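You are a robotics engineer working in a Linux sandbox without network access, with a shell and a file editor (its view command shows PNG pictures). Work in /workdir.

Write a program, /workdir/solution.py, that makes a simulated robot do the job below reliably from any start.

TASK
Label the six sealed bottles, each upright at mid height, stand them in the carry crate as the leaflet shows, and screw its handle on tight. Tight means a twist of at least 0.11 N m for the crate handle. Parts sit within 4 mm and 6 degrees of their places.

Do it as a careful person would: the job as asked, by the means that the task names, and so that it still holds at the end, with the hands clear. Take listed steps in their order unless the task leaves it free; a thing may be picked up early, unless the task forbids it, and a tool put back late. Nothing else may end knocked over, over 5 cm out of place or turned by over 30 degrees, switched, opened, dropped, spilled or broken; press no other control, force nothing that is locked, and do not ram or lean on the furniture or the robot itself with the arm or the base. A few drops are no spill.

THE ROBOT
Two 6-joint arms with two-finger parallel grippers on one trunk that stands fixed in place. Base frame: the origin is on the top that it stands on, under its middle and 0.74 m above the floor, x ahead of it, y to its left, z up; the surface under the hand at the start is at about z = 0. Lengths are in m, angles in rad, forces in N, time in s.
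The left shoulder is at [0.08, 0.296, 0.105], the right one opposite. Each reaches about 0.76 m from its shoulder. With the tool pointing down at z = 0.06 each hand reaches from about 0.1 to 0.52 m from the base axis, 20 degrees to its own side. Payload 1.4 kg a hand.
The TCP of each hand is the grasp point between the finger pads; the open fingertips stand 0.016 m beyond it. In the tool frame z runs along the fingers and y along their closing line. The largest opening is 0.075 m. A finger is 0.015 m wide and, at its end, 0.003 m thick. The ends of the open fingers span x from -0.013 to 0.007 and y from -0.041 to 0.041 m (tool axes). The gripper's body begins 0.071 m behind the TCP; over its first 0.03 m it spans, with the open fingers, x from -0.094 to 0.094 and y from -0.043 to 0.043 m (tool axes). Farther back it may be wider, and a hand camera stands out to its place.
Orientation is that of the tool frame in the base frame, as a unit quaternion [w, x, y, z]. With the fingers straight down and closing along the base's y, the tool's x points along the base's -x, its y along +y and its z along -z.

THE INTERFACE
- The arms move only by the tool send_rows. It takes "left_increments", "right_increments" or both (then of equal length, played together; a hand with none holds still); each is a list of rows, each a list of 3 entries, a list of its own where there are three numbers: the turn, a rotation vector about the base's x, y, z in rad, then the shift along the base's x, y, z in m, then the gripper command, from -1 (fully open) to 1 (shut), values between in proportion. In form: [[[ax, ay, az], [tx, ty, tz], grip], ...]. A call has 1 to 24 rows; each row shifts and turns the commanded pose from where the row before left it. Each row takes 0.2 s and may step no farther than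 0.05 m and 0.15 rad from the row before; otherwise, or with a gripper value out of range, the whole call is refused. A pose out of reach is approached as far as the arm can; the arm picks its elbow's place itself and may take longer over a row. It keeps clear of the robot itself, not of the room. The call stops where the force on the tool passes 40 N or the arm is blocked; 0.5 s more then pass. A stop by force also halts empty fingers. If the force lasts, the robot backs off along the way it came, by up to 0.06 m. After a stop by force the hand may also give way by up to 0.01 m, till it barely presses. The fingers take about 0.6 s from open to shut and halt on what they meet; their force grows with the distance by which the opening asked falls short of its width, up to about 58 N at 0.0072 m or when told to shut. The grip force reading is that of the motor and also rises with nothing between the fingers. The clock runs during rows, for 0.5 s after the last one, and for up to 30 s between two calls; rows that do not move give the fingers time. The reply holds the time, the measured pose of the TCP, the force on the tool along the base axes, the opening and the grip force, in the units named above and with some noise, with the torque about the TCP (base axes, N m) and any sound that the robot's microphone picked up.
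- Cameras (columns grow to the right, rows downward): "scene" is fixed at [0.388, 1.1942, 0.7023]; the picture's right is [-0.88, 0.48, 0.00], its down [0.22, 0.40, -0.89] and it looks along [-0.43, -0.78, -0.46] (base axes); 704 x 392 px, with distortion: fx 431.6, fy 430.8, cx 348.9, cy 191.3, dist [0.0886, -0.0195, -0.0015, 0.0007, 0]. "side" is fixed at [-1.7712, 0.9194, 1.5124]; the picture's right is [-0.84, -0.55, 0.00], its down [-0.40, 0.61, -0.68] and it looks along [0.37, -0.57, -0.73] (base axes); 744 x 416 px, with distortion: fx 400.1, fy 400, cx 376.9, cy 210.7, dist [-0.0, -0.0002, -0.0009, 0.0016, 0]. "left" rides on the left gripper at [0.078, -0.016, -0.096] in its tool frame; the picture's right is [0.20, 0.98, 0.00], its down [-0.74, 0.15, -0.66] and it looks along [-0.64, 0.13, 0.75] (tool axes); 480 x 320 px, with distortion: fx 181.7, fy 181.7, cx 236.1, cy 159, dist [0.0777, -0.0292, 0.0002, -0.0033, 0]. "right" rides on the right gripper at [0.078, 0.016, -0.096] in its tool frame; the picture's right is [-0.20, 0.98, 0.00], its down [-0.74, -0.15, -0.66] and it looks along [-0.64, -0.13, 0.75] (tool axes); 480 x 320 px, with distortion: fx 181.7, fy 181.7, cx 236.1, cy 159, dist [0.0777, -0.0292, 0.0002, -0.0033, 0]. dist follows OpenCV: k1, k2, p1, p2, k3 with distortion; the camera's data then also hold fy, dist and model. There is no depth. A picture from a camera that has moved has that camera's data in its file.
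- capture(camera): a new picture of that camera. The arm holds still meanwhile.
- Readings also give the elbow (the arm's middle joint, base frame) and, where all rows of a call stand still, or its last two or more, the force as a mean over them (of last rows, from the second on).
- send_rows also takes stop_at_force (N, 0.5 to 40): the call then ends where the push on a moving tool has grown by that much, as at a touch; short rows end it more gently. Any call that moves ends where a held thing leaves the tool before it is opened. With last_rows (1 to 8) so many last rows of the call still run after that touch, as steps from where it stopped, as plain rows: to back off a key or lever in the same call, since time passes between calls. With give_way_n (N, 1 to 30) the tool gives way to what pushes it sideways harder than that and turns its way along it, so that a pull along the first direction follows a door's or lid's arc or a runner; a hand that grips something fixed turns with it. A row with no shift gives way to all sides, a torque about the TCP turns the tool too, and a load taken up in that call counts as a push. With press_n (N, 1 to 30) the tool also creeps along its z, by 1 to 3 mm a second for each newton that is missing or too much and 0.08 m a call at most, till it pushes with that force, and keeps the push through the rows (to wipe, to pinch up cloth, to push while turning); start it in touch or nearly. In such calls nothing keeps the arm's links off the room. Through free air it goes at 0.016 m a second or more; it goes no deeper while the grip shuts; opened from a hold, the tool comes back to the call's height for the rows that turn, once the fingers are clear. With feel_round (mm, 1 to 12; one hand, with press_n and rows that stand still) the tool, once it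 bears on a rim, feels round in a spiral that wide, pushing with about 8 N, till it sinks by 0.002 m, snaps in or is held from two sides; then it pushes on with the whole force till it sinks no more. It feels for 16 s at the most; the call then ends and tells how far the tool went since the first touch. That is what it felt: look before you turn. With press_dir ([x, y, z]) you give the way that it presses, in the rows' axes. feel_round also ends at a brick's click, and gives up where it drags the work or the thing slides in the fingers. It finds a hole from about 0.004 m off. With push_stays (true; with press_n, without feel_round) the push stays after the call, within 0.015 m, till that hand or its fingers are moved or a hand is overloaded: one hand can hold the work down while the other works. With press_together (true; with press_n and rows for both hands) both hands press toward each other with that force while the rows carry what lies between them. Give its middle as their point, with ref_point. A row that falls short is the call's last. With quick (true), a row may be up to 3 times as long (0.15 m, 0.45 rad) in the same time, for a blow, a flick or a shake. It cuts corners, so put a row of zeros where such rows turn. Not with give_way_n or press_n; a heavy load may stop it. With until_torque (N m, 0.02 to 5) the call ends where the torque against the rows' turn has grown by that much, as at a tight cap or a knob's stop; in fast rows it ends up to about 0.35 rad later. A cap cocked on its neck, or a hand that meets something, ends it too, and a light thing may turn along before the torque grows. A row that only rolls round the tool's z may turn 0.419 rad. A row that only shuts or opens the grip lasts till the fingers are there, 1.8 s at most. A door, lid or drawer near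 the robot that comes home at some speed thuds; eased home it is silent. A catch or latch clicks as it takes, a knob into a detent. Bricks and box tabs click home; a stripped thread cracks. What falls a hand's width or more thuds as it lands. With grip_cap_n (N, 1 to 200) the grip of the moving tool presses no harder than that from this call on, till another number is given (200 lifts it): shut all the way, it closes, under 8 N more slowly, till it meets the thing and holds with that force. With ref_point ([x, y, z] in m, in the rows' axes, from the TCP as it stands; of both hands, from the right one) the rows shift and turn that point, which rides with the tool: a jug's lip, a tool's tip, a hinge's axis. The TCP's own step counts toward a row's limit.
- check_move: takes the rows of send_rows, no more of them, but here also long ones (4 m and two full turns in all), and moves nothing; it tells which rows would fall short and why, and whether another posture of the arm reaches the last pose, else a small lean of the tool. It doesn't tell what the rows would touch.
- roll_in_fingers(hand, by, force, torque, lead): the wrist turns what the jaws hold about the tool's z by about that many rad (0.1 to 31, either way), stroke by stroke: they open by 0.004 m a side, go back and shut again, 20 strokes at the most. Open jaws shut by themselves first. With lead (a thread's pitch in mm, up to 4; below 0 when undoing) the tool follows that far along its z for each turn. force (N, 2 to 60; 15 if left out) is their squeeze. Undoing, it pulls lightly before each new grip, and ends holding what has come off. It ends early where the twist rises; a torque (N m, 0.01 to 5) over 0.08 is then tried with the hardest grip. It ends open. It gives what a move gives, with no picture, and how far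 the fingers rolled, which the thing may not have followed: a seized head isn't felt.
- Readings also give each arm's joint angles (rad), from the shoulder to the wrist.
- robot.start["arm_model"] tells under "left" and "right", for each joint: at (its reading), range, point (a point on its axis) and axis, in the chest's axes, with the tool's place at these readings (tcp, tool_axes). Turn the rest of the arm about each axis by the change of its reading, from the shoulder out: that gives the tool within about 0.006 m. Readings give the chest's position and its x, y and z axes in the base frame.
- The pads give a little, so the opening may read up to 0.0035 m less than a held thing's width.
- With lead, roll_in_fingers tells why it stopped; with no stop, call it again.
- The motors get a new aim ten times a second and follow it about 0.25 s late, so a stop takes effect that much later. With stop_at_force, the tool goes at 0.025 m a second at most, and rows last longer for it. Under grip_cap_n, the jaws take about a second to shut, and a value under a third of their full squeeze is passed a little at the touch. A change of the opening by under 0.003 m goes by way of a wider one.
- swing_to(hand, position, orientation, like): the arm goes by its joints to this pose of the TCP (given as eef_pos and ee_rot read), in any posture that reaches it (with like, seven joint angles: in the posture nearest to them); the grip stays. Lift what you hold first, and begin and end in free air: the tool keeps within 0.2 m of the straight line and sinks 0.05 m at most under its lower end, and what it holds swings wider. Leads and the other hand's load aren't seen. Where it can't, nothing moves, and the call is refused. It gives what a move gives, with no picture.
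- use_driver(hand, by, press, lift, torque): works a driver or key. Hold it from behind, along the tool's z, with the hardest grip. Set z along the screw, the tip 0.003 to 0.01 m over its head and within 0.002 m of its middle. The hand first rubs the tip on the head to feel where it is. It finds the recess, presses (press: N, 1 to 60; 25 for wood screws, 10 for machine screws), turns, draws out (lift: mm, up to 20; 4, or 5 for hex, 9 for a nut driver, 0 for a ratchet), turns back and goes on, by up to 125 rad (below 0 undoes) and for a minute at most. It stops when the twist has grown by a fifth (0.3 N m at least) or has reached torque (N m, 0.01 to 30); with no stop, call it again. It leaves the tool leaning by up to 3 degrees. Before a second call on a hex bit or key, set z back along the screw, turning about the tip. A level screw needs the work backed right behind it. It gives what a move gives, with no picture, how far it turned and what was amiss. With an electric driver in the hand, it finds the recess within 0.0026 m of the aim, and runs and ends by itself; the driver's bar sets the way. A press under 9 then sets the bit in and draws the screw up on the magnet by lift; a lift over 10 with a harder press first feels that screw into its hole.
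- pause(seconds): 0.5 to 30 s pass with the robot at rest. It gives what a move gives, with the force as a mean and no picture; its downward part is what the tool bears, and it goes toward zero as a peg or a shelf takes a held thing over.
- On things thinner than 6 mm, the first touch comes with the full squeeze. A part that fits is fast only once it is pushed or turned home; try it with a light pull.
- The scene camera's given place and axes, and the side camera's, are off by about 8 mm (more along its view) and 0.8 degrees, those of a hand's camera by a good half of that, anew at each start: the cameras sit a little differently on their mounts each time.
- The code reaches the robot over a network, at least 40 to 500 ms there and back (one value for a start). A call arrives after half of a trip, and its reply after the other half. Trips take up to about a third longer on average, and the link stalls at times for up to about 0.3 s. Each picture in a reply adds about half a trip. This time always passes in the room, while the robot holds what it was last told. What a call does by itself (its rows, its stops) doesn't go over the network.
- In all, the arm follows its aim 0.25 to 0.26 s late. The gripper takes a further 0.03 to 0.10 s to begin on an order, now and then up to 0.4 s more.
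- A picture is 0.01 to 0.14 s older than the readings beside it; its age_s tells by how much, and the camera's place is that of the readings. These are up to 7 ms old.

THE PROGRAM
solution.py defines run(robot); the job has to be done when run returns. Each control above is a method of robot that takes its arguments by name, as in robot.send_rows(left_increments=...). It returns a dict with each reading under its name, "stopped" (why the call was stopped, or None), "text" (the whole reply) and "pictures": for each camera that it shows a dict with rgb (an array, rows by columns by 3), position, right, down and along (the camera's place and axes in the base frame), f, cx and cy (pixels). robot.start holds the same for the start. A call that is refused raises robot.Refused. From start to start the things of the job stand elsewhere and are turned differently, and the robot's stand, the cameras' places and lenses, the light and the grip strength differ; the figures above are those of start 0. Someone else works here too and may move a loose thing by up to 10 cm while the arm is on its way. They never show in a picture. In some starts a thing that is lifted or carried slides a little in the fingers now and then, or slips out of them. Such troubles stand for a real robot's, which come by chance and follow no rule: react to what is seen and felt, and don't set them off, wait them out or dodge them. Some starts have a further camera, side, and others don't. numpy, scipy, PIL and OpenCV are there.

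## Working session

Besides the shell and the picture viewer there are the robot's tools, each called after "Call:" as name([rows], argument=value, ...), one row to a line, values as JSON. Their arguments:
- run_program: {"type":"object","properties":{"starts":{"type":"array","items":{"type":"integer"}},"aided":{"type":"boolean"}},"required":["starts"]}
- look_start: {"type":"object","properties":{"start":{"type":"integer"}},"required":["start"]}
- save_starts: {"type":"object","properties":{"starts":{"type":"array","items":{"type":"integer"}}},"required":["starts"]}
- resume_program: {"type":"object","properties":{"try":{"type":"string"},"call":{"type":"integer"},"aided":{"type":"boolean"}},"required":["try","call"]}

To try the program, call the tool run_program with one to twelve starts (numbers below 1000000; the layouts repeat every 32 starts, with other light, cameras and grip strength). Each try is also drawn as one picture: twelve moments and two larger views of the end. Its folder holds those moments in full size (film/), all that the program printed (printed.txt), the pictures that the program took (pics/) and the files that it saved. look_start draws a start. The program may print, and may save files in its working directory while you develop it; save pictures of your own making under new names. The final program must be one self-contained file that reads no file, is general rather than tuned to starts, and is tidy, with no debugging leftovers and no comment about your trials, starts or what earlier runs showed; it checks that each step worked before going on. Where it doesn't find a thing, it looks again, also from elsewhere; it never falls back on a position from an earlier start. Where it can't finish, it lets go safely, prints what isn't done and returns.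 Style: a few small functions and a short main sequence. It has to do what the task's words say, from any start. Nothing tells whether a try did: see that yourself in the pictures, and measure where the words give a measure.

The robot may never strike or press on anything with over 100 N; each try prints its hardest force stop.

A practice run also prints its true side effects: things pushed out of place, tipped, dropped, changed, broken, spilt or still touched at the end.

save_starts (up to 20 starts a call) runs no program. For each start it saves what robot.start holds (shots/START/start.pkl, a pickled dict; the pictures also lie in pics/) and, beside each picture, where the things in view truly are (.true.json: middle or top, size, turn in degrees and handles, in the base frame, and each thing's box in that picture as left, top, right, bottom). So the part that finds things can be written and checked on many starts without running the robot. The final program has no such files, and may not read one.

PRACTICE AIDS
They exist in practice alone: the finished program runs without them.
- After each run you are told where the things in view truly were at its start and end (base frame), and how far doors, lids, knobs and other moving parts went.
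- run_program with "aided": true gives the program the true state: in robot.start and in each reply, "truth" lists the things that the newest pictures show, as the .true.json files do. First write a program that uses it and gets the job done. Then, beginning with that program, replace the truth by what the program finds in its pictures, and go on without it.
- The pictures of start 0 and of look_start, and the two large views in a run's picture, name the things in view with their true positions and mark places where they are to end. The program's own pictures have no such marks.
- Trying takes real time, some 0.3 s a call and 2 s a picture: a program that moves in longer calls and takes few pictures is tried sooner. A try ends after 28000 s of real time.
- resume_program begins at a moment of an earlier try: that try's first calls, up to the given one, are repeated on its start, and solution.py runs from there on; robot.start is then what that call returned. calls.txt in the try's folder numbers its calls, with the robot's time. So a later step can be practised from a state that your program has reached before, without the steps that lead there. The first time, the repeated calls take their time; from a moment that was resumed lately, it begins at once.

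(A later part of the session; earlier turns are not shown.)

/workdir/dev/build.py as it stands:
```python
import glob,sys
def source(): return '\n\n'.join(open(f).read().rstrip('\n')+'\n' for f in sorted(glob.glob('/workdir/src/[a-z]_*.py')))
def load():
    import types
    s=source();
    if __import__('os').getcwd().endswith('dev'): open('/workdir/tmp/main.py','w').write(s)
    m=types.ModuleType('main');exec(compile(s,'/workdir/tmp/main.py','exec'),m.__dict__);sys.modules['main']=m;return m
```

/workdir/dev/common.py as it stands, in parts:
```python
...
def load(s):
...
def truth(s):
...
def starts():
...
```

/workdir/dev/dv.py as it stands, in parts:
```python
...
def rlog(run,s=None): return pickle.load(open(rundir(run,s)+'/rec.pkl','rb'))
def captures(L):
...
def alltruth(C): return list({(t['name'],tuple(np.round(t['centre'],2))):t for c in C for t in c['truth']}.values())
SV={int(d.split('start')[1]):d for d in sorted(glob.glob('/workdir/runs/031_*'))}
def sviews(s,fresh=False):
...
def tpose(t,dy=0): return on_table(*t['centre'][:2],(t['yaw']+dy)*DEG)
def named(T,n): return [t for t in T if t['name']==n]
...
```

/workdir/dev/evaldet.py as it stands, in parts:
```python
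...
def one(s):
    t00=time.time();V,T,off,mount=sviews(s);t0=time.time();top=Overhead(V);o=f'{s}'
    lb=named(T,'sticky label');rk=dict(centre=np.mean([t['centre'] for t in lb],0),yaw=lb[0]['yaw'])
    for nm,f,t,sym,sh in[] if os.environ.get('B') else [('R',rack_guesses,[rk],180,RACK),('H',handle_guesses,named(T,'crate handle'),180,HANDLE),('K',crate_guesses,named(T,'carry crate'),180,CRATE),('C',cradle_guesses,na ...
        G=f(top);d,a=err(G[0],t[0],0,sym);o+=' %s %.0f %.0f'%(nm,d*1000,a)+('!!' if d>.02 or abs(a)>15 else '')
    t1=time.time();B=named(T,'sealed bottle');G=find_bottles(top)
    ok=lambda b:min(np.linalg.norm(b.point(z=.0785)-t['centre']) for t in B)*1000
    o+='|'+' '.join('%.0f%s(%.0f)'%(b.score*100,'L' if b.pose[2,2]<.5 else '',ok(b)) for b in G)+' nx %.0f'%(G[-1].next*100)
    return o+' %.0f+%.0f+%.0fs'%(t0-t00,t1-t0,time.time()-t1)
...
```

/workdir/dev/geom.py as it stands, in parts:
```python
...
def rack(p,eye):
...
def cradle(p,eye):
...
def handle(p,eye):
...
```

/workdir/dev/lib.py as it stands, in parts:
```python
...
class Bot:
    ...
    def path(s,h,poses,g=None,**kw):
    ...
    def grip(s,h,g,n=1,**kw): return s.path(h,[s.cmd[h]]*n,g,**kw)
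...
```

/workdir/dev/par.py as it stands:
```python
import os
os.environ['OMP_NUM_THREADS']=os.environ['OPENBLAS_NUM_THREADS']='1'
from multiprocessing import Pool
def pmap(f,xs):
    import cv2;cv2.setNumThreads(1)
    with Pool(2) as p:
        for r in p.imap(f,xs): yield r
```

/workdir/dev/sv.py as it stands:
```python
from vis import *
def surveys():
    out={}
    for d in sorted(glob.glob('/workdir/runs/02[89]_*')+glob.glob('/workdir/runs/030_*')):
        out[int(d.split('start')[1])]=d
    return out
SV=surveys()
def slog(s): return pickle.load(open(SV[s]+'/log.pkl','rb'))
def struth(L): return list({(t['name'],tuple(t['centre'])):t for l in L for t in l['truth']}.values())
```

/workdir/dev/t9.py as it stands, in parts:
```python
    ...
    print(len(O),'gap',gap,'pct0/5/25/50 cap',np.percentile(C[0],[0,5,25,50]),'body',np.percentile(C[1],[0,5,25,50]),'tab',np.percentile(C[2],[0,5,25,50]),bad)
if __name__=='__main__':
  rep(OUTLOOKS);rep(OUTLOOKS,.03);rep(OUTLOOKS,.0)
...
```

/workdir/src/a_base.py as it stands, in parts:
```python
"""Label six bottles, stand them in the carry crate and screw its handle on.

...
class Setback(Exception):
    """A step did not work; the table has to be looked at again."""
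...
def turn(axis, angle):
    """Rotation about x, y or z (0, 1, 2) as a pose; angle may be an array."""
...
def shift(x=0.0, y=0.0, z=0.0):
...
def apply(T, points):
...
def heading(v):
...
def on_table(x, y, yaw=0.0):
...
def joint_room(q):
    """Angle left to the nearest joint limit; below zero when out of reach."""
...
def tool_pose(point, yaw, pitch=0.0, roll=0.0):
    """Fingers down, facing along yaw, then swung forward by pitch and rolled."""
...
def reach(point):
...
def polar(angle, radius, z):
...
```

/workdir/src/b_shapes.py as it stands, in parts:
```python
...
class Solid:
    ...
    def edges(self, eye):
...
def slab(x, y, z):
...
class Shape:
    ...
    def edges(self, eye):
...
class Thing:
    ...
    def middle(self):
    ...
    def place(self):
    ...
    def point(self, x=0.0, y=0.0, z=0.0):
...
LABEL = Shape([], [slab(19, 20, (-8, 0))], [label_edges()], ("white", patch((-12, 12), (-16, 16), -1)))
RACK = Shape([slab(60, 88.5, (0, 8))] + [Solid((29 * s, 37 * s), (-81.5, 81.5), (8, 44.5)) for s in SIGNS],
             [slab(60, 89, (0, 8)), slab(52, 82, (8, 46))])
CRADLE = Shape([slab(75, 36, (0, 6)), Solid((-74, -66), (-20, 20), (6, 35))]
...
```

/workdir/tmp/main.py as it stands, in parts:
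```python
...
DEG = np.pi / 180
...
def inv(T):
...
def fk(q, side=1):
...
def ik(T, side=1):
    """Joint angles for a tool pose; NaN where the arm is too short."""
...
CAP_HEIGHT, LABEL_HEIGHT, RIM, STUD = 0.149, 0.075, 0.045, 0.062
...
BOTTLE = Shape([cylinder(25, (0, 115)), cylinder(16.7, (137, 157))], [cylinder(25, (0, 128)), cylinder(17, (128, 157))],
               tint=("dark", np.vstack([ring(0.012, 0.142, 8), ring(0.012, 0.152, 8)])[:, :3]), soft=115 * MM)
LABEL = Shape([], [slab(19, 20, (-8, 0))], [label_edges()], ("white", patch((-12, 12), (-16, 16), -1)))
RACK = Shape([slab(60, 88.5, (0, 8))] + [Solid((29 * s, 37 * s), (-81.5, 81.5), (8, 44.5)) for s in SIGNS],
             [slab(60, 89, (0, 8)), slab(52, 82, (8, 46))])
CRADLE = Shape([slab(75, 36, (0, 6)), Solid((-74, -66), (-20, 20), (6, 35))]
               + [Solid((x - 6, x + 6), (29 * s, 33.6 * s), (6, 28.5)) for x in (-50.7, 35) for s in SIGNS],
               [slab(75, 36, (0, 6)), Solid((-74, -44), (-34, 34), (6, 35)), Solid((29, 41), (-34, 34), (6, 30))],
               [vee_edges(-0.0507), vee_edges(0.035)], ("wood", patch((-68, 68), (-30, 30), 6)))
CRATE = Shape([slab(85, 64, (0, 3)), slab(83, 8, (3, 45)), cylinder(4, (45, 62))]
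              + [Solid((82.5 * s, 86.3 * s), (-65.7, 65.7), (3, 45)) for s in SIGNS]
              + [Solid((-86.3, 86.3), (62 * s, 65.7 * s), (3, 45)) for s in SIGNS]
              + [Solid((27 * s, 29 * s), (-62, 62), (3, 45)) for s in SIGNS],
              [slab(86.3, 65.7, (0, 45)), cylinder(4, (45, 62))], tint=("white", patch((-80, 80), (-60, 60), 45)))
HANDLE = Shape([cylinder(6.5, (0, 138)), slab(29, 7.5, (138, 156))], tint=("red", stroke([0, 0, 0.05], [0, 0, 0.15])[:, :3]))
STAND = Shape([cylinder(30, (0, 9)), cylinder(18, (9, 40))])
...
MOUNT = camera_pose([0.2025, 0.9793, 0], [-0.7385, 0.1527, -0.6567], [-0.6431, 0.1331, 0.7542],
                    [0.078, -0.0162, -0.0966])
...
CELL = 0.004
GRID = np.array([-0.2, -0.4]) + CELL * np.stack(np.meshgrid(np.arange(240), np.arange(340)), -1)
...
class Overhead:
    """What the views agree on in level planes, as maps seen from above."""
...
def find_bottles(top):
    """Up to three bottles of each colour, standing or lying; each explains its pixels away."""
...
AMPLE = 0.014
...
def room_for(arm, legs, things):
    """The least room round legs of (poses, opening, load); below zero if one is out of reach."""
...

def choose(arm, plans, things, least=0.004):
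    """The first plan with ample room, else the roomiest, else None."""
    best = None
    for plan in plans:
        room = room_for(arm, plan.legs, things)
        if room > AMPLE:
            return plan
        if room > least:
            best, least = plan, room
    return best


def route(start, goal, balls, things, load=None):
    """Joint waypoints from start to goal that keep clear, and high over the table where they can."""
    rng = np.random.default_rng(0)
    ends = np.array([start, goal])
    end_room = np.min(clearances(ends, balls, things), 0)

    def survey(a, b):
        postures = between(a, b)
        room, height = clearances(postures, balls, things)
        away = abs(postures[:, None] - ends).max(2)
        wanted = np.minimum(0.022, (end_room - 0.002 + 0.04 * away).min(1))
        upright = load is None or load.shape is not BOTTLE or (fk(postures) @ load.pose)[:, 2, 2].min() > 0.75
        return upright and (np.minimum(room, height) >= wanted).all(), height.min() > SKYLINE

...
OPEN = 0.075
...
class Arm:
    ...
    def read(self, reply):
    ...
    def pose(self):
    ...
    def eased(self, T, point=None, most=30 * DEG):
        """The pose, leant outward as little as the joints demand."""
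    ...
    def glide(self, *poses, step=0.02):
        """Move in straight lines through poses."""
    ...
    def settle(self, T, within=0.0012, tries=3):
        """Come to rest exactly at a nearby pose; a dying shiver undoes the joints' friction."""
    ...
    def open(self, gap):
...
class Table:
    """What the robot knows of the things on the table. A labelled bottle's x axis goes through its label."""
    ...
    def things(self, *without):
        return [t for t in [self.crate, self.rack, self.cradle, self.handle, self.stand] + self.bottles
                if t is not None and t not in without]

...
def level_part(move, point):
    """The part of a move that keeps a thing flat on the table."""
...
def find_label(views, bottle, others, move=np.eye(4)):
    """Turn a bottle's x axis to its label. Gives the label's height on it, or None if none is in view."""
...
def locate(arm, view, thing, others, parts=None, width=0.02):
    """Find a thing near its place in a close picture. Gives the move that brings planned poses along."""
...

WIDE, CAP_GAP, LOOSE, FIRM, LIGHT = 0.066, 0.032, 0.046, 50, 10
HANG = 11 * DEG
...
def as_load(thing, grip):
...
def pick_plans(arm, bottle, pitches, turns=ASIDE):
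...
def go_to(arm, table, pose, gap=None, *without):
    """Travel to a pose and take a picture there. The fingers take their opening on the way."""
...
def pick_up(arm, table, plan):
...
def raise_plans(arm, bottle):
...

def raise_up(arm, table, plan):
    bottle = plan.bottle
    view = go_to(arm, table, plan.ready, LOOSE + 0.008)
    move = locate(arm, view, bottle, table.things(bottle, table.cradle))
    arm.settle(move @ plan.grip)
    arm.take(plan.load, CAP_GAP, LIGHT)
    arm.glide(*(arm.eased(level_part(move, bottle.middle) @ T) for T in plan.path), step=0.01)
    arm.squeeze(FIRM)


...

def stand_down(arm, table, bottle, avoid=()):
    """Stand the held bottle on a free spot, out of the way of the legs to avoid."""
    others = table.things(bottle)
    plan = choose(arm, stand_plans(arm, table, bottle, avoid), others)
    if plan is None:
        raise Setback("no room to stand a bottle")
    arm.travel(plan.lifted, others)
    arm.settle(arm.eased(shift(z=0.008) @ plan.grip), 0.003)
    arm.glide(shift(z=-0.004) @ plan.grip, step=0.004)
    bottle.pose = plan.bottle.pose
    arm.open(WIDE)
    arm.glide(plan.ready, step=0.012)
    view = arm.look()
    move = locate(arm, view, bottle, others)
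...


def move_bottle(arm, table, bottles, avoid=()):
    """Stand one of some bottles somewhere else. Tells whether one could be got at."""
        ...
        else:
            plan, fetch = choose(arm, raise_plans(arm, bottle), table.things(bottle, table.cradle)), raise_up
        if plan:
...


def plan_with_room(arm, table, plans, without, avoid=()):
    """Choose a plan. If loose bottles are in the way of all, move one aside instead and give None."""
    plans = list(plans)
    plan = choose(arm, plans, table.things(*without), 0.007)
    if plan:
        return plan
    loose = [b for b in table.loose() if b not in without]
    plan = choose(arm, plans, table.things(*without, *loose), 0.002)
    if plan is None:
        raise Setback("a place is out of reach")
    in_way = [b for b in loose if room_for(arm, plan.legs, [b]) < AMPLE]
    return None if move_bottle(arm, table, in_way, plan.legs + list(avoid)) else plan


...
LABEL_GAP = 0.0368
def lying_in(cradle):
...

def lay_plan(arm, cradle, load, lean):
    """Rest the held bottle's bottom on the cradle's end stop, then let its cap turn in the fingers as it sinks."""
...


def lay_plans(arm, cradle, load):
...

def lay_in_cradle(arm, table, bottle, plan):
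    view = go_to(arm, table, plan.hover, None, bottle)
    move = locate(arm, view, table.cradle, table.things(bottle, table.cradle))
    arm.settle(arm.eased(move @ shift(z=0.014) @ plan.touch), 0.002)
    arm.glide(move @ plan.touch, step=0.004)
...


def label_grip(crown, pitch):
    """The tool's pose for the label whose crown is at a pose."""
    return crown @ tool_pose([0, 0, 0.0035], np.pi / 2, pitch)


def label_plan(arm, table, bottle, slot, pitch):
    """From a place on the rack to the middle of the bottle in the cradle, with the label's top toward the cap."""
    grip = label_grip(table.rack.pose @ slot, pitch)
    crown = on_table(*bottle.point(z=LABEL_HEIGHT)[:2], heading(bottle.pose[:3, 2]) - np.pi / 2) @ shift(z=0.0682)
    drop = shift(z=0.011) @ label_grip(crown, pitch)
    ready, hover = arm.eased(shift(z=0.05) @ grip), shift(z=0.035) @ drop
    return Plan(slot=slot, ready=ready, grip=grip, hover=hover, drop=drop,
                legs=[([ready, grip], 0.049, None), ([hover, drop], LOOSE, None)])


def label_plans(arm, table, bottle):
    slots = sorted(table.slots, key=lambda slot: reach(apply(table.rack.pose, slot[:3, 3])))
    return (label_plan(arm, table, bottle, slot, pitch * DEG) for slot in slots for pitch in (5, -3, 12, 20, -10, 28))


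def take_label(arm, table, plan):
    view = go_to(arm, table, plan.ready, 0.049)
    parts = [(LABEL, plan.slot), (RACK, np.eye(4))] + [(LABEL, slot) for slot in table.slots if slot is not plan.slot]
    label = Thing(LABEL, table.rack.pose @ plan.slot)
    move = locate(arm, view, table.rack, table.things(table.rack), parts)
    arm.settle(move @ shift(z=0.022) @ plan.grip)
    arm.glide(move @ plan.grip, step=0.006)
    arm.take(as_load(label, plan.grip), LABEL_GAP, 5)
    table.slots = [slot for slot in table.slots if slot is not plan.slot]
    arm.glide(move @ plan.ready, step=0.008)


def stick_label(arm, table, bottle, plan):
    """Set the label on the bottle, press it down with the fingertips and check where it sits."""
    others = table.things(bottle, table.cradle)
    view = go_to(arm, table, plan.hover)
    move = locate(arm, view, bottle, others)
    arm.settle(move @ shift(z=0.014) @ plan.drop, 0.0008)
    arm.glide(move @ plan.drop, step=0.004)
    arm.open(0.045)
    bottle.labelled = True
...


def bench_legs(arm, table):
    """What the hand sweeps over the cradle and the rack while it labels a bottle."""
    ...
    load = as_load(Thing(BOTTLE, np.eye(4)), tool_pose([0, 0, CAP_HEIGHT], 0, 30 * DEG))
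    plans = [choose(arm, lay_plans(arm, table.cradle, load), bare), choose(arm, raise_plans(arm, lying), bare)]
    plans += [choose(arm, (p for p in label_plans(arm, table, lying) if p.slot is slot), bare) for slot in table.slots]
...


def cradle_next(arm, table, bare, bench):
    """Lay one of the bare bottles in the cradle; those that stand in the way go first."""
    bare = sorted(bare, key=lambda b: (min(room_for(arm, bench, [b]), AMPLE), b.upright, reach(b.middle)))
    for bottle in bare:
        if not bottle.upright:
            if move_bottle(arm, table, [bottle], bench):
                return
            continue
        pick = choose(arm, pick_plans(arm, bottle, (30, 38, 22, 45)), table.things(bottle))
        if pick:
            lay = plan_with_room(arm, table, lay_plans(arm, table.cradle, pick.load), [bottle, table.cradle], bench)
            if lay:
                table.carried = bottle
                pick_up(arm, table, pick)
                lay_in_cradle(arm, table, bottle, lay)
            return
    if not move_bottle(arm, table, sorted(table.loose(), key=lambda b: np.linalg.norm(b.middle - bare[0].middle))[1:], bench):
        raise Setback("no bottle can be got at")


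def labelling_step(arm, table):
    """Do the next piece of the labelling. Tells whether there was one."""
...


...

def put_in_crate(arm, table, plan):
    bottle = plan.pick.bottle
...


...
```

```bash
cd /workdir/dev; cat > mklay.py <<'EOF'
import pickle,glob,numpy as np
from sv import SV,slog,struth
import common
out={}
for s in SV:
    T=struth(slog(s))
    if s in(38,40,41): continue
    out[s%32]=(s,T)
for s in common.starts():
    if s%32 not in out: out[s%32]=(s,common.truth(s))
for k in sorted(out):
    T=out[k][1];n=lambda x:sum(t['name']==x for t in T)
    c=[n(x) for x in('sealed bottle','sticky label','carry crate','crate handle','bottle cradle','leaflet')]
    if c!=[6,6,1,1,1,1]: print(k,out[k][0],c)
pickle.dump(out,open('../tmp/layouts.pkl','wb'));print(len(out))
EOF
python mklay.py
cat > dry.py <<'EOF'
from par import *
from dv import *
import sys,traceback
LAY=pickle.load(open('../tmp/layouts.pkl','rb'))
def mktable(k):
    s,T=LAY[k];t=Table();t.crate=Thing(CRATE,tpose(named(T,'carry crate')[0]))
    c=named(T,'bottle cradle');t.cradle=Thing(CRADLE,tpose(c[0]))
    lb=named(T,'sticky label');t.rack=Thing(RACK,tpose(dict(centre=np.mean([l['centre'] for l in lb],0),yaw=lb[0]['yaw'])))
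    t.handle=Thing(HANDLE,tpose(named(T,'crate handle')[0])@shift(z=.01));t.stand=Thing(STAND,on_table(*t.handle.place[:2]))
    rng=np.random.default_rng(k);cols=list(rng.permutation(['amber']*3+['green']*3))
    for b,c in zip(named(T,'sealed bottle'),cols):
        if b['centre'][2]>.05: P=on_table(*b['centre'][:2])
        else: P=shift(*b['centre'])@turn(2,(b['yaw']+CAPDIR.get((k,round(b['centre'][0],2)),90))*DEG)@turn(1,np.pi/2)@shift(z=-.0785)
        t.bottles.append(Thing(BOTTLE,P,c))
    lf=named(T,'leaflet')[0]['centre'];ymax=max(b.middle[1] for b in t.bottles)+.04
    X,Y=GRID[...,0],GRID[...,1];bare=(X>-.04)&(X<.56)&(Y<max(ymax,.45))&(Y>t.rack.place[1]-.06)&~((X>lf[0]-.097)&(abs(Y-lf[1])<.21))
    t.bare=cv2.distanceTransform(bare.astype(np.uint8),cv2.DIST_L2,5)*CELL
    return t
CAPDIR={(31,.23):-90,(19,.25):-90}
class Fake(Arm):
    def __init__(s,table):
        s.side=1;s.offsets=np.zeros(6);s.mount=MOUNT;s.load=None;s.q=s.aim=ik(tool_pose(polar(0,.28,.34),0,42*DEG));s.gap=.075;s.jaws=-1;s.rows=0;s.table=table;s.looks=0
    def play(s,postures,**o):
        P=np.array(postures)
        if joint_room(P).min()<.005: raise Setback('out of reach %s'%np.round(P[joint_room(P).argmin()],2))
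        T=fk(np.vstack([s.aim,P]))
        for m,w in map(step_between,T,T[1:]): assert np.linalg.norm(m)<.05 and np.linalg.norm(w)<.15,'row too long'
        s.q=s.aim=P[-1];s.rows+=len(P)
        if s.jaws<1: s.gap=(1-s.jaws)*OPEN/2
    def take(s,load,width,force): s.jaws=1.;s.gap=width;s.load=load
    def look(s): s.looks+=1
M.locate=lambda *a,**k:np.eye(4)
M.check_load=lambda *a:None
def fl(views,bottle,others,move=None):
    if not bottle.upright: bottle.pose=bottle.pose@turn(2,np.arctan2(bottle.pose[2,1],bottle.pose[2,0]))
    bottle.spin_known=True;return .075
M.find_label=fl
M.print=lambda *a:None
def one(k):
    t0=time.time();log=[]
    try:
        t=mktable(k);arm=Fake(t)
        for nm,c in(('pick_up','p'),('raise_up','r'),('lay_in_cradle','L'),('stick_label','S'),('stand_down','d'),('put_in_crate','C'),('take_label','')):
            f=ORIG.setdefault(nm,getattr(M,nm))
            setattr(M,nm,(lambda f,c:lambda *a,**kw:(log.append(c),f(*a,**kw))[1])(f,c))
        for step in [M.labelling_step,M.crating_step]+([M.handle_step] if hasattr(M,'handle_step') else []):
            n=0
            while step(arm,t):
                n+=1
                if n>40: raise Setback('loop')
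            log.append('|')
        r='ok'
    except Exception as e:
        tb=traceback.extract_tb(e.__traceback__);r=repr(e)+' @'+'>'.join(f.name for f in tb[1:] if f.name!='<lambda>')
        if not isinstance(e,Setback): r+=':%d'%tb[-1].lineno
    return '%2d %s %s %.0fs'%(k,''.join(log).replace('pLSrd','*').replace('pC','C'),r,time.time()-t0)
ORIG={}
if __name__=='__main__':
    for l in pmap(one,[int(a) for a in sys.argv[1:]] or sorted(LAY)): print(l,flush=True)
EOF
time python dry.py 0 2 4 5 8 10
```

```text
0 32 [6, 6, 1, 1, 0, 0]
1 1 [6, 6, 1, 1, 0, 0]
2 34 [6, 6, 1, 1, 1, 0]
3 35 [6, 6, 1, 1, 1, 0]
4 36 [6, 6, 1, 1, 1, 0]
5 37 [6, 6, 1, 1, 1, 0]
6 70 [6, 6, 1, 1, 1, 0]
7 39 [6, 6, 1, 1, 1, 0]
8 72 [6, 6, 1, 1, 1, 0]
9 9 [6, 1, 1, 1, 0, 0]
10 42 [6, 6, 1, 1, 1, 0]
11 43 [6, 6, 1, 1, 1, 0]
12 76 [6, 6, 1, 1, 1, 0]
13 45 [6, 6, 1, 1, 1, 0]
14 46 [6, 6, 1, 1, 1, 0]
15 47 [6, 6, 1, 1, 1, 0]
16 48 [6, 6, 1, 1, 1, 0]
17 49 [6, 6, 1, 1, 1, 0]
18 50 [6, 6, 1, 1, 1, 0]
19 51 [6, 6, 1, 1, 1, 0]
21 53 [6, 6, 1, 1, 1, 0]
22 54 [6, 6, 1, 1, 1, 0]
23 55 [6, 6, 1, 1, 0, 0]
24 56 [6, 6, 1, 1, 1, 0]
25 57 [6, 6, 1, 1, 1, 0]
26 58 [6, 6, 1, 1, 1, 0]
27 59 [6, 6, 1, 1, 1, 0]
28 60 [6, 6, 1, 1, 1, 0]
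29 61 [6, 6, 1, 1, 1, 0]
30 62 [6, 6, 1, 1, 1, 0]
32
 0  IndexError('list index out of range') @mktable:7 0s
 2  IndexError('list index out of range') @mktable:15 0s
 4  IndexError('list index out of range') @mktable:15 0s
 5  IndexError('list index out of range') @mktable:15 0s
 8  IndexError('list index out of range') @mktable:15 0s
10  IndexError('list index out of range') @mktable:15 0s
real	0m0.965s
user	0m0.829s
sys	0m0.143s
```

```bash
cd /workdir/dev; cat > mklay.py <<'EOF'
import pickle,glob,numpy as np
import sv,dv
out={}
for s in sv.SV:
    if s not in(38,40): out[s%32]=(s,sv.struth(sv.slog(s)))
for s in (0,55): out[s%32]=(s,dv.alltruth(dv.captures(dv.rlog(31,s))))
for k in sorted(out):
    T=out[k][1];n=lambda x:sum(t['name']==x for t in T)
    c=[n(x) for x in('sealed bottle','sticky label','carry crate','crate handle','bottle cradle')]
    if c!=[6,6,1,1,1]: print(k,out[k][0],c)
    for t in T:
        if t['name']=='sealed bottle' and t['centre'][2]<.05: print(k,t['centre'],t['yaw'])
pickle.dump(out,open('../tmp/layouts.pkl','wb'));print(len(out))
EOF
python mklay.py; sed -i "s/lf=named(T,'leaflet')\[0\]\['centre'\]/lf=[t.crate.place[0]+.21,t.crate.place[1]]/" dry.py; time python dry.py 0 2 4 5 8 10
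```

```text
8 [0.048, 0.538, 0.025] 1.0
19 [0.254, 0.268, 0.025] 2.0
30 [0.128, 0.531, 0.025] -25.0
31 [0.23, 0.352, 0.025] 2.0
31 [0.336, 0.487, 0.025] -22.0
31
 0  Setback('a place is out of reach') @labelling_step>cradle_next>plan_with_room 0s
 2 *****pL Setback('no free way') @labelling_step>cradle_next>lay_in_cradle>go_to>travel>route>way_up 8s
 4 ****pL Setback('no free way') @labelling_step>cradle_next>lay_in_cradle>go_to>travel>route>way_up 7s
 5 ******|CCCCCC| ok 26s
 8 rd******|CCCCCC| ok 30s
10 *****pL Setback('no free way') @labelling_step>cradle_next>lay_in_cradle>go_to>travel>route>way_up 9s
real	0m43.791s
user	1m21.360s
sys	0m0.157s
```

```bash
cd /workdir/dev; cat > t11.py <<'EOF'
from dry import *
for k in (0,2,23,10,3,11):
    t=mktable(k);arm=Fake(t);print(k,t.cradle.place)
    for th in(22,30,38,45):
        load=as_load(Thing(BOTTLE,np.eye(4)),tool_pose([0,0,CAP_HEIGHT],0,th*DEG));o=''
        for p in lay_plans(arm,t.cradle,load):
            o+=' | %.0f '%(1000*room_for(arm,p.legs,t.things(t.cradle,*t.bottles)))+' '.join('%.2f'%joint_room(ik(T)) for T in(p.hover,p.touch,p.path[-1],p.clear))+' t%.0f'%(np.arccos((p.hover@load.pose)[2,2])/DEG)
        print('  ',th,o)
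EOF
python t11.py
```

```text
0 [0.2  0.04 0.  ]
   22  | -1000 0.10 0.04 0.47 0.24 t14 | -1000 0.08 -0.06 0.42 0.20 t17 | -1000 0.10 -0.17 0.42 0.20 t20 | -1000 0.08 -0.29 0.42 0.20 t23
   30  | -6 0.11 0.17 0.65 0.42 t18 | -7 0.10 0.08 0.49 0.27 t22 | -1000 0.09 -0.02 0.42 0.20 t26 | -1000 0.11 -0.13 0.42 0.20 t27
   38  | -6 0.20 0.29 0.65 0.42 t20 | -6 0.12 0.21 0.65 0.42 t27 | -7 0.11 0.12 0.51 0.29 t31 | -1000 0.10 0.02 0.42 0.20 t34
   45  | -6 0.31 0.40 0.65 0.42 t20 | -6 0.24 0.33 0.65 0.42 t27 | -6 0.15 0.24 0.65 0.42 t34 | -7 0.10 0.15 0.51 0.29 t39
2 [0.25 0.4  0.  ]
   22  | -1000 0.08 -0.01 0.57 0.31 t28 | -1000 0.08 0.05 0.57 0.31 t31 | 34 0.09 0.10 0.57 0.31 t37 | 34 0.10 0.14 0.57 0.31 t42
   30  | -1000 0.06 -0.08 0.51 0.29 t43 | -1000 0.10 0.01 0.56 0.30 t34 | 34 0.10 0.07 0.57 0.31 t38 | 34 0.09 0.13 0.57 0.31 t42
   38  | -1000 -0.10 -0.16 0.51 0.29 t43 | -1000 0.09 -0.05 0.51 0.29 t37 | -1000 0.09 0.03 0.56 0.30 t39 | 34 0.10 0.11 0.57 0.31 t43
   45  | -1000 -0.25 -0.24 0.51 0.29 t43 | -1000 -0.04 -0.12 0.51 0.29 t48 | -1000 0.10 -0.01 0.51 0.29 t41 | 39 0.10 0.08 0.56 0.30 t44
23 [0.2  0.04 0.  ]
   22  | -1000 0.10 0.04 0.47 0.24 t14 | -1000 0.08 -0.06 0.42 0.20 t17 | -1000 0.10 -0.17 0.42 0.20 t20 | -1000 0.08 -0.29 0.42 0.20 t23
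   30  | 21 0.11 0.17 0.65 0.42 t18 | 21 0.10 0.08 0.49 0.27 t22 | -1000 0.09 -0.02 0.42 0.20 t26 | -1000 0.11 -0.13 0.42 0.20 t27
   38  | 21 0.20 0.29 0.65 0.42 t20 | 21 0.12 0.21 0.65 0.42 t27 | 21 0.11 0.12 0.51 0.29 t31 | -1000 0.10 0.02 0.42 0.20 t34
   45  | 21 0.31 0.40 0.65 0.42 t20 | 21 0.24 0.33 0.65 0.42 t27 | 21 0.15 0.24 0.65 0.42 t34 | 21 0.10 0.15 0.51 0.29 t39
10 [0.25 0.4  0.  ]
   22  | -1000 0.08 -0.01 0.57 0.31 t28 | -1000 0.08 0.05 0.57 0.31 t31 | 27 0.09 0.10 0.57 0.31 t37 | 27 0.10 0.14 0.57 0.31 t42
   30  | -1000 0.06 -0.08 0.51 0.29 t43 | -1000 0.10 0.01 0.56 0.30 t34 | 27 0.10 0.07 0.57 0.31 t38 | 27 0.09 0.13 0.57 0.31 t42
   38  | -1000 -0.10 -0.16 0.51 0.29 t43 | -1000 0.09 -0.05 0.51 0.29 t37 | -1000 0.09 0.03 0.56 0.30 t39 | 27 0.10 0.11 0.57 0.31 t43
   45  | -1000 -0.25 -0.24 0.51 0.29 t43 | -1000 -0.04 -0.12 0.51 0.29 t48 | -1000 0.10 -0.01 0.51 0.29 t41 | 27 0.10 0.08 0.56 0.30 t44
3 [0.25 0.4  0.  ]
   22  | -1000 0.08 -0.01 0.57 0.31 t28 | -1000 0.08 0.05 0.57 0.31 t31 | 15 0.09 0.10 0.57 0.31 t37 | 15 0.10 0.14 0.57 0.31 t42
   30  | -1000 0.06 -0.08 0.51 0.29 t43 | -1000 0.10 0.01 0.56 0.30 t34 | 15 0.10 0.07 0.57 0.31 t38 | 15 0.09 0.13 0.57 0.31 t42
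   38  | -1000 -0.10 -0.16 0.51 0.29 t43 | -1000 0.09 -0.05 0.51 0.29 t37 | -1000 0.09 0.03 0.56 0.30 t39 | 15 0.10 0.11 0.57 0.31 t43
   45  | -1000 -0.25 -0.24 0.51 0.29 t43 | -1000 -0.04 -0.12 0.51 0.29 t48 | -1000 0.10 -0.01 0.51 0.29 t41 | 17 0.10 0.08 0.56 0.30 t44
11 [0.2  0.29 0.  ]
   22  | -1000 0.09 -0.08 0.58 0.32 t32 | -1000 0.08 -0.05 0.57 0.31 t34 | -1000 0.08 -0.03 0.57 0.31 t38 | -1000 0.08 -0.01 0.57 0.31 t41
   30  | -1000 0.09 -0.09 0.59 0.35 t32 | -1000 0.09 -0.04 0.58 0.32 t32 | -1000 0.08 -0.00 0.57 0.31 t35 | -1000 0.09 0.02 0.57 0.31 t40
   38  | -1000 0.08 -0.13 0.59 0.35 t36 | -1000 0.09 -0.05 0.59 0.35 t32 | -1000 0.09 0.01 0.59 0.33 t35 | -1000 0.08 0.05 0.57 0.31 t39
   45  | -1000 -0.08 -0.19 0.59 0.35 t36 | -1000 0.09 -0.08 0.59 0.35 t36 | -1000 0.09 0.01 0.59 0.35 t35 | 27 0.09 0.07 0.59 0.33 t39
```

```bash
cd /workdir; cat > dev/ed.py <<'EOF'
import glob
def path(k): return glob.glob(f'/workdir/src/{k}_*.py')[0]
def sub(k,a,b):
    p=path(k);s=open(p).read();assert s.count(a)==1,(p,a,s.count(a));open(p,'w').write(s.replace(a,b))
def cut(k,a,b,new):
    p=path(k);s=open(p).read();i=s.index(a);j=s.index(b,i+1) if b else len(s);open(p,'w').write(s[:i]+new+s[j:])
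EOF
cd dev; python - <<'EOF'
from ed import *
sub('b','''for s in SIGNS],
             [slab(60, 89, (0, 8)), slab(52, 82, (8, 46))])''','for s in SIGNS])')
sub('f','''        return [t for t in [self.crate, self.rack, self.cradle, self.handle, self.stand] + self.bottles
                if t is not None and t not in without]''','''        things = [t for t in [self.crate, self.rack, self.cradle, self.handle, self.stand] + self.bottles
                  if t is not None and t not in without]
        return things + [Thing(LABEL, self.rack.pose @ slot) for slot in self.slots if self.rack in things]''')
cut('e','def choose','def route','''def choose(arm, plans, things, least=0.004):
    """The first plan with ample room, else the roomiest that has the least room, else None."""
    best = None
    for plan in plans:
        plan.room = min(room_for(arm, plan.legs, things), AMPLE)
        if plan.room > least:
            best, least = plan, plan.room
            if least == AMPLE:
                break
    return best


''')
sub('e','[:, 2, 2].min() > 0.75','[:, 2, 2].min() > 0.68')
sub('g','0.046, 50, 10','0.046, 60, 10')
cut('g','def plan_with_room',None,'''def plan_with_room(arm, table, plans, without, avoid=()):
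    """Choose a plan. If loose bottles are in the way of all good ones, move one aside instead and give None."""
    loose = [b for b in table.loose() if b not in without]
    fixed, plans = table.things(*without, *loose), list(plans)
    best = choose(arm, plans, fixed, -0.008)
    if best is None:
        raise Setback("a place is out of reach")
    plan = choose(arm, (p for p in plans if room_for(arm, p.legs, loose) > 0.008), fixed, best.room - 0.004)
    in_way = [b for b in loose if room_for(arm, best.legs, [b]) < AMPLE]
    return plan or (None if move_bottle(arm, table, in_way, best.legs + list(avoid)) else best)
''')
cut('h','def lay_plan','def lay_in_cradle','''def lay_plan(arm, cradle, load, lean, sway, last):
    """Rest the held bottle's bottom on the cradle's end stop, then let its cap turn in the fingers as it sinks."""
    bottom, yaw = cradle.point(-0.064, 0, 0.036), heading(cradle.pose[:3, 0])
    first = np.arctan2(-load.pose[0, 2], -load.pose[2, 2]) - lean
    touch, *path = (arm.eased(tool_pose(arc(bottom, yaw, lean + t * (np.pi / 2 - lean)) - [0, 0, 0.005], yaw,
                                        first + t * (last - first)), bottom, sway) for t in np.arange(7) / 6)
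    hover, clear = arm.eased(shift(z=0.022) @ touch, bottom, 10 * DEG), shift(z=0.06) @ path[-1]
    return Plan(hover=hover, touch=touch, path=path, clear=clear, bottom=bottom,
                legs=[([hover, touch], CAP_GAP, load), (path, CAP_GAP, None), ([path[-1], clear], LOOSE, None)])


def lay_plans(arm, cradle, load):
    return (lay_plan(arm, cradle, load, lean * DEG, sway * DEG, last * DEG)
            for sway, lean, last in product((0, 8, 16), (20, 27, 34), (10, 20, 0)))


''')
sub('h','arm.settle(arm.eased(move @ shift(z=0.014) @ plan.touch), 0.002)','arm.settle(arm.eased(move @ shift(z=0.014) @ plan.touch, plan.bottom), 0.002)')
sub('h','(30, 38, 22, 45)), table.things(bottle))','(30, 37, 44, 23)), table.things(bottle))')
sub('h','''choose(arm, lay_plans(arm, table.cradle, load), bare), choose(arm, raise_plans(arm, lying), bare)]''','''choose(arm, plans, bare, -1) for plans in (lay_plans(arm, table.cradle, load), raise_plans(arm, lying))]''')
sub('g','''            plan, fetch = choose(arm, raise_plans(arm, bottle), table.things(bottle, table.cradle)), raise_up''','''            plan, fetch = choose(arm, raise_plans(arm, bottle), table.things(bottle)), raise_up''')
EOF
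time python dry.py
```

```text
 0 ***** Setback('no free way') @labelling_step>stand_down>travel>route>way_up 20s
 2 ******|CCCCCC| ok 34s
 3 *****pdpdpdpdpdpdpdpdpdpdpdpdpdpdpdpdpdpdpdpdpdpdpdpdpdpd Setback('loop') @ 30s
 4 ******|CCCCCC| ok 32s
 5 ******|CCCCCC| ok 30s
 6 ***pL Setback('out of reach [ 1.15  1.01  0.54  1.54  1.54 -0.58]') @labelling_step>take_label>settle>play 8s
 7 ******|CCCCCC| ok 31s
 8 rd******|CCCCCC| ok 33s
 9 ******|CCCCCC| ok 31s
10 ******|CCCCCC| ok 30s
11  Setback('a place is out of reach') @labelling_step>cradle_next>plan_with_room 1s
12 ******|CCCCCC| ok 34s
13 pL Setback('no free way') @labelling_step>cradle_next>lay_in_cradle>go_to>travel>route>way_up 3s
14 ******|CCCCCC| ok 28s
15  Setback('a place is out of reach') @labelling_step>cradle_next>plan_with_room 0s
16 ******|CCCCCC| ok 22s
17 *****pL Setback('out of reach [ 1.04   nan   nan   nan  1.44 -0.64]') @labelling_step>take_label>settle>play 7s
18 ******|CCCCCC| ok 26s
19 *****pdpdpdpdpdpdpdpdpdpdpdpdpdpdpdpdpdpdpdpdpdpdpdpdpdpd Setback('loop') @ 21s
20 ******|CCCCCC| ok 26s
21 ******|CCCCCC| ok 23s
22 ******|CCCCCC| ok 21s
23 ****pL Setback('a place is out of reach') @labelling_step>plan_with_room 10s
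24 *****pdpdpdpdpdpdpdpdpdpdpdpdpdpdpdpdpdpdpdpdpdpdpdpdpdpd Setback('loop') @ 24s
25 ******|CCCCCC| ok 25s
26 ******|CCCCCC| ok 21s
27 ******|CCCCCC| ok 21s
28 ******|CCCCCC| ok 26s
29 ******|CCCCCC| ok 33s
30 rd Setback('a place is out of reach') @labelling_step>cradle_next>plan_with_room 2s
31 rdrd Setback('a place is out of reach') @labelling_step>cradle_next>plan_with_room 4s
real	5m33.055s
user	10m47.993s
sys	0m0.214s
```

```bash
cd /workdir/dev; cat > t11.py <<'EOF'
from dry import *
def jr(T):
    q=ik(T);r=np.nan_to_num(np.minimum(q-Q_LOW,Q_HIGH-q),nan=-1);return '%.2f/%d'%(r.min(),r.argmin()+1)
print(sorted({tuple(np.round(mktable(k).cradle.place[:2],3).tolist()) for k in LAY}))
for k in (11,15,30,31):
    t=mktable(k);arm=Fake(t);print(k,t.cradle.place)
    load=as_load(Thing(BOTTLE,np.eye(4)),tool_pose([0,0,CAP_HEIGHT],0,30*DEG))
    for p in list(lay_plans(arm,t.cradle,load))[18::3]:
        print('   %.0f '%(1000*room_for(arm,p.legs,t.things(t.cradle,*t.bottles)))+' '.join(jr(T) for T in[p.hover,p.touch]+p.path+[p.clear]))
for k in (3,24,19):
    t=mktable(k);arm=Fake(t)
    for b in t.bottles:
        if b.upright and reach(b.middle)>.55:
            print(k,b.middle,reach(b.middle),[[jr(T) for T in(p.ready,p.grip,p.lifted)] for p in pick_plans(arm,b,(30,44,55),[0])])
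        if not b.upright:
            for p in raise_plans(arm,b): print(k,b.middle,'%.0f'%(1000*room_for(arm,p.legs,t.things(*t.bottles))),*[jr(T) for T in [p.ready,p.grip]+p.path])
for k in (23,6):
  t=mktable(k);arm=Fake(t);P=list(label_plans(arm,t,lying_in(t.cradle)))
  for p in P[-6:]: print(k,reach(p.grip[:3,3]).round(3),[jr(T) for T in(p.ready,p.grip,p.hover,p.drop)])
EOF
python t11.py
```

```text
[(0.153, 0.195), (0.203, 0.045), (0.203, 0.145), (0.203, 0.245), (0.203, 0.295), (0.253, 0.195), (0.253, 0.245), (0.253, 0.295), (0.253, 0.395)]
11 [0.2  0.29 0.  ]
   -1000 -0.12/4 0.02/4 0.08/4 0.10/4 0.21/4 0.34/4 0.48/4 0.58/3 0.36/4
   -1000 -0.09/4 0.04/4 0.09/4 0.13/4 0.24/4 0.36/4 0.49/4 0.58/3 0.36/4
   -1000 -0.05/4 0.06/4 0.09/4 0.17/4 0.27/4 0.38/4 0.50/4 0.58/3 0.36/4
15 [0.2  0.24 0.  ]
   -1000 -0.08/4 0.07/4 0.09/4 0.17/4 0.29/4 0.42/4 0.55/4 0.68/3 0.43/4
   -1000 -0.02/4 0.08/4 0.10/4 0.19/4 0.31/4 0.43/4 0.55/4 0.68/3 0.43/4
   -1000 0.00/4 0.08/4 0.11/4 0.21/4 0.32/4 0.43/4 0.56/4 0.68/3 0.43/4
30 [0.2  0.24 0.  ]
   -1000 -0.08/4 0.07/4 0.09/4 0.17/4 0.29/4 0.42/4 0.55/4 0.68/3 0.43/4
   -1000 -0.02/4 0.08/4 0.10/4 0.19/4 0.31/4 0.43/4 0.55/4 0.68/3 0.43/4
   -1000 0.00/4 0.08/4 0.11/4 0.21/4 0.32/4 0.43/4 0.56/4 0.68/3 0.43/4
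31 [0.15 0.2  0.  ]
   -1000 -0.25/4 0.04/4 0.11/4 0.22/4 0.34/4 0.46/4 0.59/4 0.72/3 0.47/4
   -1000 -0.13/4 0.05/4 0.12/4 0.22/4 0.34/4 0.46/4 0.59/4 0.72/3 0.47/4
   -1000 -0.08/4 0.06/4 0.12/4 0.22/4 0.34/4 0.46/4 0.59/4 0.72/3 0.47/4
3 [0.55 0.68 0.08] 0.6130660649554827 [['0.13/3', '-1.00/2', '0.11/3'], ['0.20/3', '-1.00/2', '0.11/3'], ['0.87/3', '0.70/3', '0.60/3']]
24 [0.55 0.68 0.08] 0.6208711621584627 [['0.19/3', '-1.00/2', '0.16/3'], ['0.25/3', '-1.00/2', '0.16/3'], ['0.82/3', '0.63/3', '0.52/3']]
19 [0.25 0.27 0.03] -13 0.45/4 0.69/4 0.54/4 0.40/4 0.27/4 0.16/4 0.09/4 0.09/4
19 [0.25 0.27 0.03] -13 0.45/4 0.69/4 0.54/4 0.40/4 0.28/4 0.16/4 0.10/4 0.10/4
19 [0.25 0.27 0.03] -13 0.39/4 0.62/4 0.47/4 0.36/4 0.25/4 0.15/4 0.09/4 0.09/4
19 [0.25 0.27 0.03] -12 0.50/4 0.67/3 0.58/4 0.44/4 0.30/4 0.17/4 0.10/4 0.08/4
19 [0.25 0.27 0.03] -13 0.39/4 0.62/4 0.47/4 0.35/4 0.23/4 0.13/4 0.10/4 0.10/4
19 [0.25 0.27 0.03] -12 0.52/4 0.64/3 0.60/4 0.45/4 0.31/4 0.17/4 0.09/4 0.09/4
19 [0.25 0.27 0.03] -14 0.32/4 0.54/4 0.40/4 0.29/4 0.19/4 0.11/4 0.10/4 0.08/4
19 [0.25 0.27 0.03] -1000 -0.19/6 -0.14/6 -0.18/6 -0.16/6 -0.13/6 -0.07/6 -0.05/6 -0.08/6
19 [0.25 0.27 0.03] -1000 -0.40/6 -0.29/6 -0.40/6 -0.37/6 -0.33/6 -0.27/6 -0.24/6 -0.24/6
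19 [0.25 0.27 0.03] -1000 -0.05/6 -0.04/6 -0.03/6 -0.01/6 0.03/6 0.08/4 0.10/4 0.09/4
23 0.597 ['-1.00/2', '-1.00/2', '0.29/4', '0.43/4']
23 0.597 ['-1.00/2', '-1.00/2', '0.16/4', '0.29/4']
23 0.597 ['0.21/3', '-1.00/2', '0.41/4', '0.55/4']
23 0.597 ['0.16/3', '-1.00/2', '0.55/4', '0.69/4']
23 0.597 ['-1.00/2', '-1.00/2', '0.03/4', '0.17/4']
23 0.597 ['0.10/3', '-1.00/2', '0.69/4', '0.83/4']
6 0.507 ['0.15/4', '-1.00/2', '0.28/4', '0.42/4']
6 0.507 ['0.14/4', '-1.00/2', '0.22/4', '0.36/4']
6 0.507 ['0.22/4', '-1.00/2', '0.33/4', '0.47/4']
6 0.507 ['0.21/4', '0.38/4', '0.37/4', '0.52/4']
6 0.507 ['0.18/4', '-1.00/2', '0.17/4', '0.31/4']
6 0.507 ['0.40/4', '0.61/4', '0.41/4', '0.55/4']
```

```bash
cd /workdir/dev; python - <<'EOF'
from ed import *
sub('h',"hover, clear = arm.eased(shift(z=0.022) @ touch, bottom, 10 * DEG), shift(z=0.06) @ path[-1]","hover, clear = arm.eased(shift(z=0.022) @ touch, most=14 * DEG), shift(z=0.06) @ path[-1]")
sub('h',"product((0, 8, 16), (20, 27, 34), (10, 20, 0)))","product((0, 8, 16, 24), (20, 27, 34, 40), (10, 20, 0)))")
sub('h',"arm.settle(arm.eased(move @ shift(z=0.014) @ plan.touch, plan.bottom), 0.002)","arm.settle(arm.eased(move @ shift(z=0.014) @ plan.touch), 0.002)")
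sub('h',", clear=clear, bottom=bottom,",", clear=clear,")
cut('h','def label_grip','def bench_legs','''def label_grip(crown, pitch):
    """The tool's pose for the label whose crown is at a pose; the fingertips hold its two edges."""
    return crown @ tool_pose([0, 0, -0.008], np.pi / 2, pitch) @ shift(z=-0.0115)


def label_plan(arm, table, bottle, slot, pitch):
    """From a place on the rack to the middle of the bottle in the cradle, with the label's top toward the cap."""
    grip = label_grip(table.rack.pose @ slot, pitch)
    crown = on_table(*bottle.point(z=LABEL_HEIGHT)[:2], heading(bottle.pose[:3, 2]) - np.pi / 2) @ shift(z=0.0682)
    drop, press = shift(z=0.011) @ label_grip(crown, pitch), shift(z=0.011) @ label_grip(crown, min(pitch, 5 * DEG))
    near, ready = arm.eased(shift(z=0.02) @ grip), arm.eased(shift(z=0.045) @ grip)
    hover, over = shift(z=0.035) @ drop, shift(z=0.035) @ press
    return Plan(slot=slot, ready=ready, near=near, grip=grip, hover=hover, drop=drop, over=over, press=press,
                legs=[([ready, near, grip], 0.049, None), ([hover, drop], LOOSE, None), ([over, press], 0.015, None)])


def label_plans(arm, table, bottle):
    slots = sorted(table.slots, key=lambda slot: reach(apply(table.rack.pose, slot[:3, 3])))
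    return (label_plan(arm, table, bottle, slot, pitch * DEG) for slot in slots for pitch in (5, -3, 13, 21, -10, 29, 37))


def take_label(arm, table, plan):
    view = go_to(arm, table, plan.ready, 0.049)
    parts = [(LABEL, plan.slot), (RACK, np.eye(4))] + [(LABEL, slot) for slot in table.slots if slot is not plan.slot]
    label = Thing(LABEL, table.rack.pose @ plan.slot)
    move = locate(arm, view, table.rack, table.things(table.rack), parts)
    arm.settle(move @ plan.near)
    arm.glide(move @ plan.grip, step=0.006)
    arm.take(as_load(label, plan.grip), LABEL_GAP, 5)
    table.slots = [slot for slot in table.slots if slot is not plan.slot]
    arm.glide(move @ plan.near, move @ plan.ready, step=0.008)


def stick_label(arm, table, bottle, plan):
    """Set the label on the bottle, press it down with the fingertips and check where it sits."""
    others = table.things(bottle, table.cradle)
    view = go_to(arm, table, plan.hover)
    move = locate(arm, view, bottle, others)
    arm.settle(move @ shift(z=0.014) @ plan.drop, 0.0008)
    arm.glide(move @ plan.drop, step=0.004)
    arm.open(0.045)
    bottle.labelled = True
    arm.glide(move @ plan.over, step=0.01)
    arm.open(0.015)
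    arm.settle(move @ shift(z=0.012) @ plan.press, 0.002)
    arm.glide(move @ shift(z=-0.016) @ plan.press, step=0.004)
    arm.glide(move @ plan.over, step=0.01)
    arm.open(WIDE)
    view, before = arm.look(), bottle.middle
    move = locate(arm, view, bottle, others)
    height = find_label([view], bottle, others, move @ inv(level_part(move, before)))
    if height is None:
        raise Setback("the label is not on the bottle")
    print(f"label stuck {1000 * height:.0f} mm above the bottom")


''')
cut('h','def cradle_next','def labelling_step','''def cradle_next(arm, table, bare, bench):
    """Lay one of the bare bottles in the cradle; those that stand in the way go first."""
    bare = sorted(bare, key=lambda b: (min(room_for(arm, bench, [b]), AMPLE), b.upright, reach(b.middle)))
    for bottle in bare:
        pick = bottle.upright and choose(arm, pick_plans(arm, bottle, (30, 37, 44, 23)), table.things(bottle))
        lays = [p for p in lay_plans(arm, table.cradle, pick.load) if room_for(arm, p.legs, []) > 0] if pick else []
        if lays:
            lay = plan_with_room(arm, table, lays, [bottle, table.cradle], bench)
            if lay:
                table.carried = bottle
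                pick_up(arm, table, pick)
                lay_in_cradle(arm, table, bottle, lay)
            return
        if move_bottle(arm, table, [bottle], bench):
            return
    clear_round(arm, table, bare[0], bench)


''')
sub('g','def plan_with_room','''def clear_round(arm, table, bottle, avoid=()):
    """Move a bottle that is in the way of the hand that comes for another one."""
    loose = [b for b in table.loose() if b is not bottle]
    plan = choose(arm, fetch_plans(arm, bottle), table.things(bottle, *loose), -0.008)
    in_way = [b for b in loose if room_for(arm, plan.legs, [b]) < AMPLE] if plan else []
    if not in_way or not move_bottle(arm, table, in_way, plan.legs + list(avoid)):
        raise Setback("a bottle cannot be got at")


def plan_with_room''')
cut('g','def move_bottle','def clear_round','''def fetch_plans(arm, bottle):
    return pick_plans(arm, bottle, (20, 30, 40, 48, 55)) if bottle.upright else raise_plans(arm, bottle)


def move_bottle(arm, table, bottles, avoid=()):
    """Stand one of some bottles somewhere else. Tells whether one could be got at."""
    for bottle in bottles:
        plan = choose(arm, fetch_plans(arm, bottle), table.things(bottle), 0.001)
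        if plan:
            table.carried = bottle
            (pick_up if bottle.upright else raise_up)(arm, table, plan)
            stand_down(arm, table, bottle, avoid)
            return True
    return False


''')
EOF
cat > t12.py <<'EOF'
from dv import *
for s in(51,62,63,72):
    V,T,off,mount=sviews(s)
    print(s%32,[(b.middle.round(2).tolist(),round(heading(b.pose[:3,2])/DEG)) for b in find_bottles(Overhead(V)) if not b.upright],named(T,'bottle cradle')[0]['centre'])
EOF
python t12.py
```

```text
19 [([0.25, 0.27, 0.03], -87)] [0.203, 0.145, 0.018]
30 [([0.12, 0.54, 0.03], 65)] [0.203, 0.245, 0.018]
31 [([0.34, 0.49, 0.03], 65), ([0.22, 0.35, 0.03], -91)] [0.153, 0.195, 0.018]
8 [([0.05, 0.54, 0.03], 91)] [0.253, 0.245, 0.018]
```

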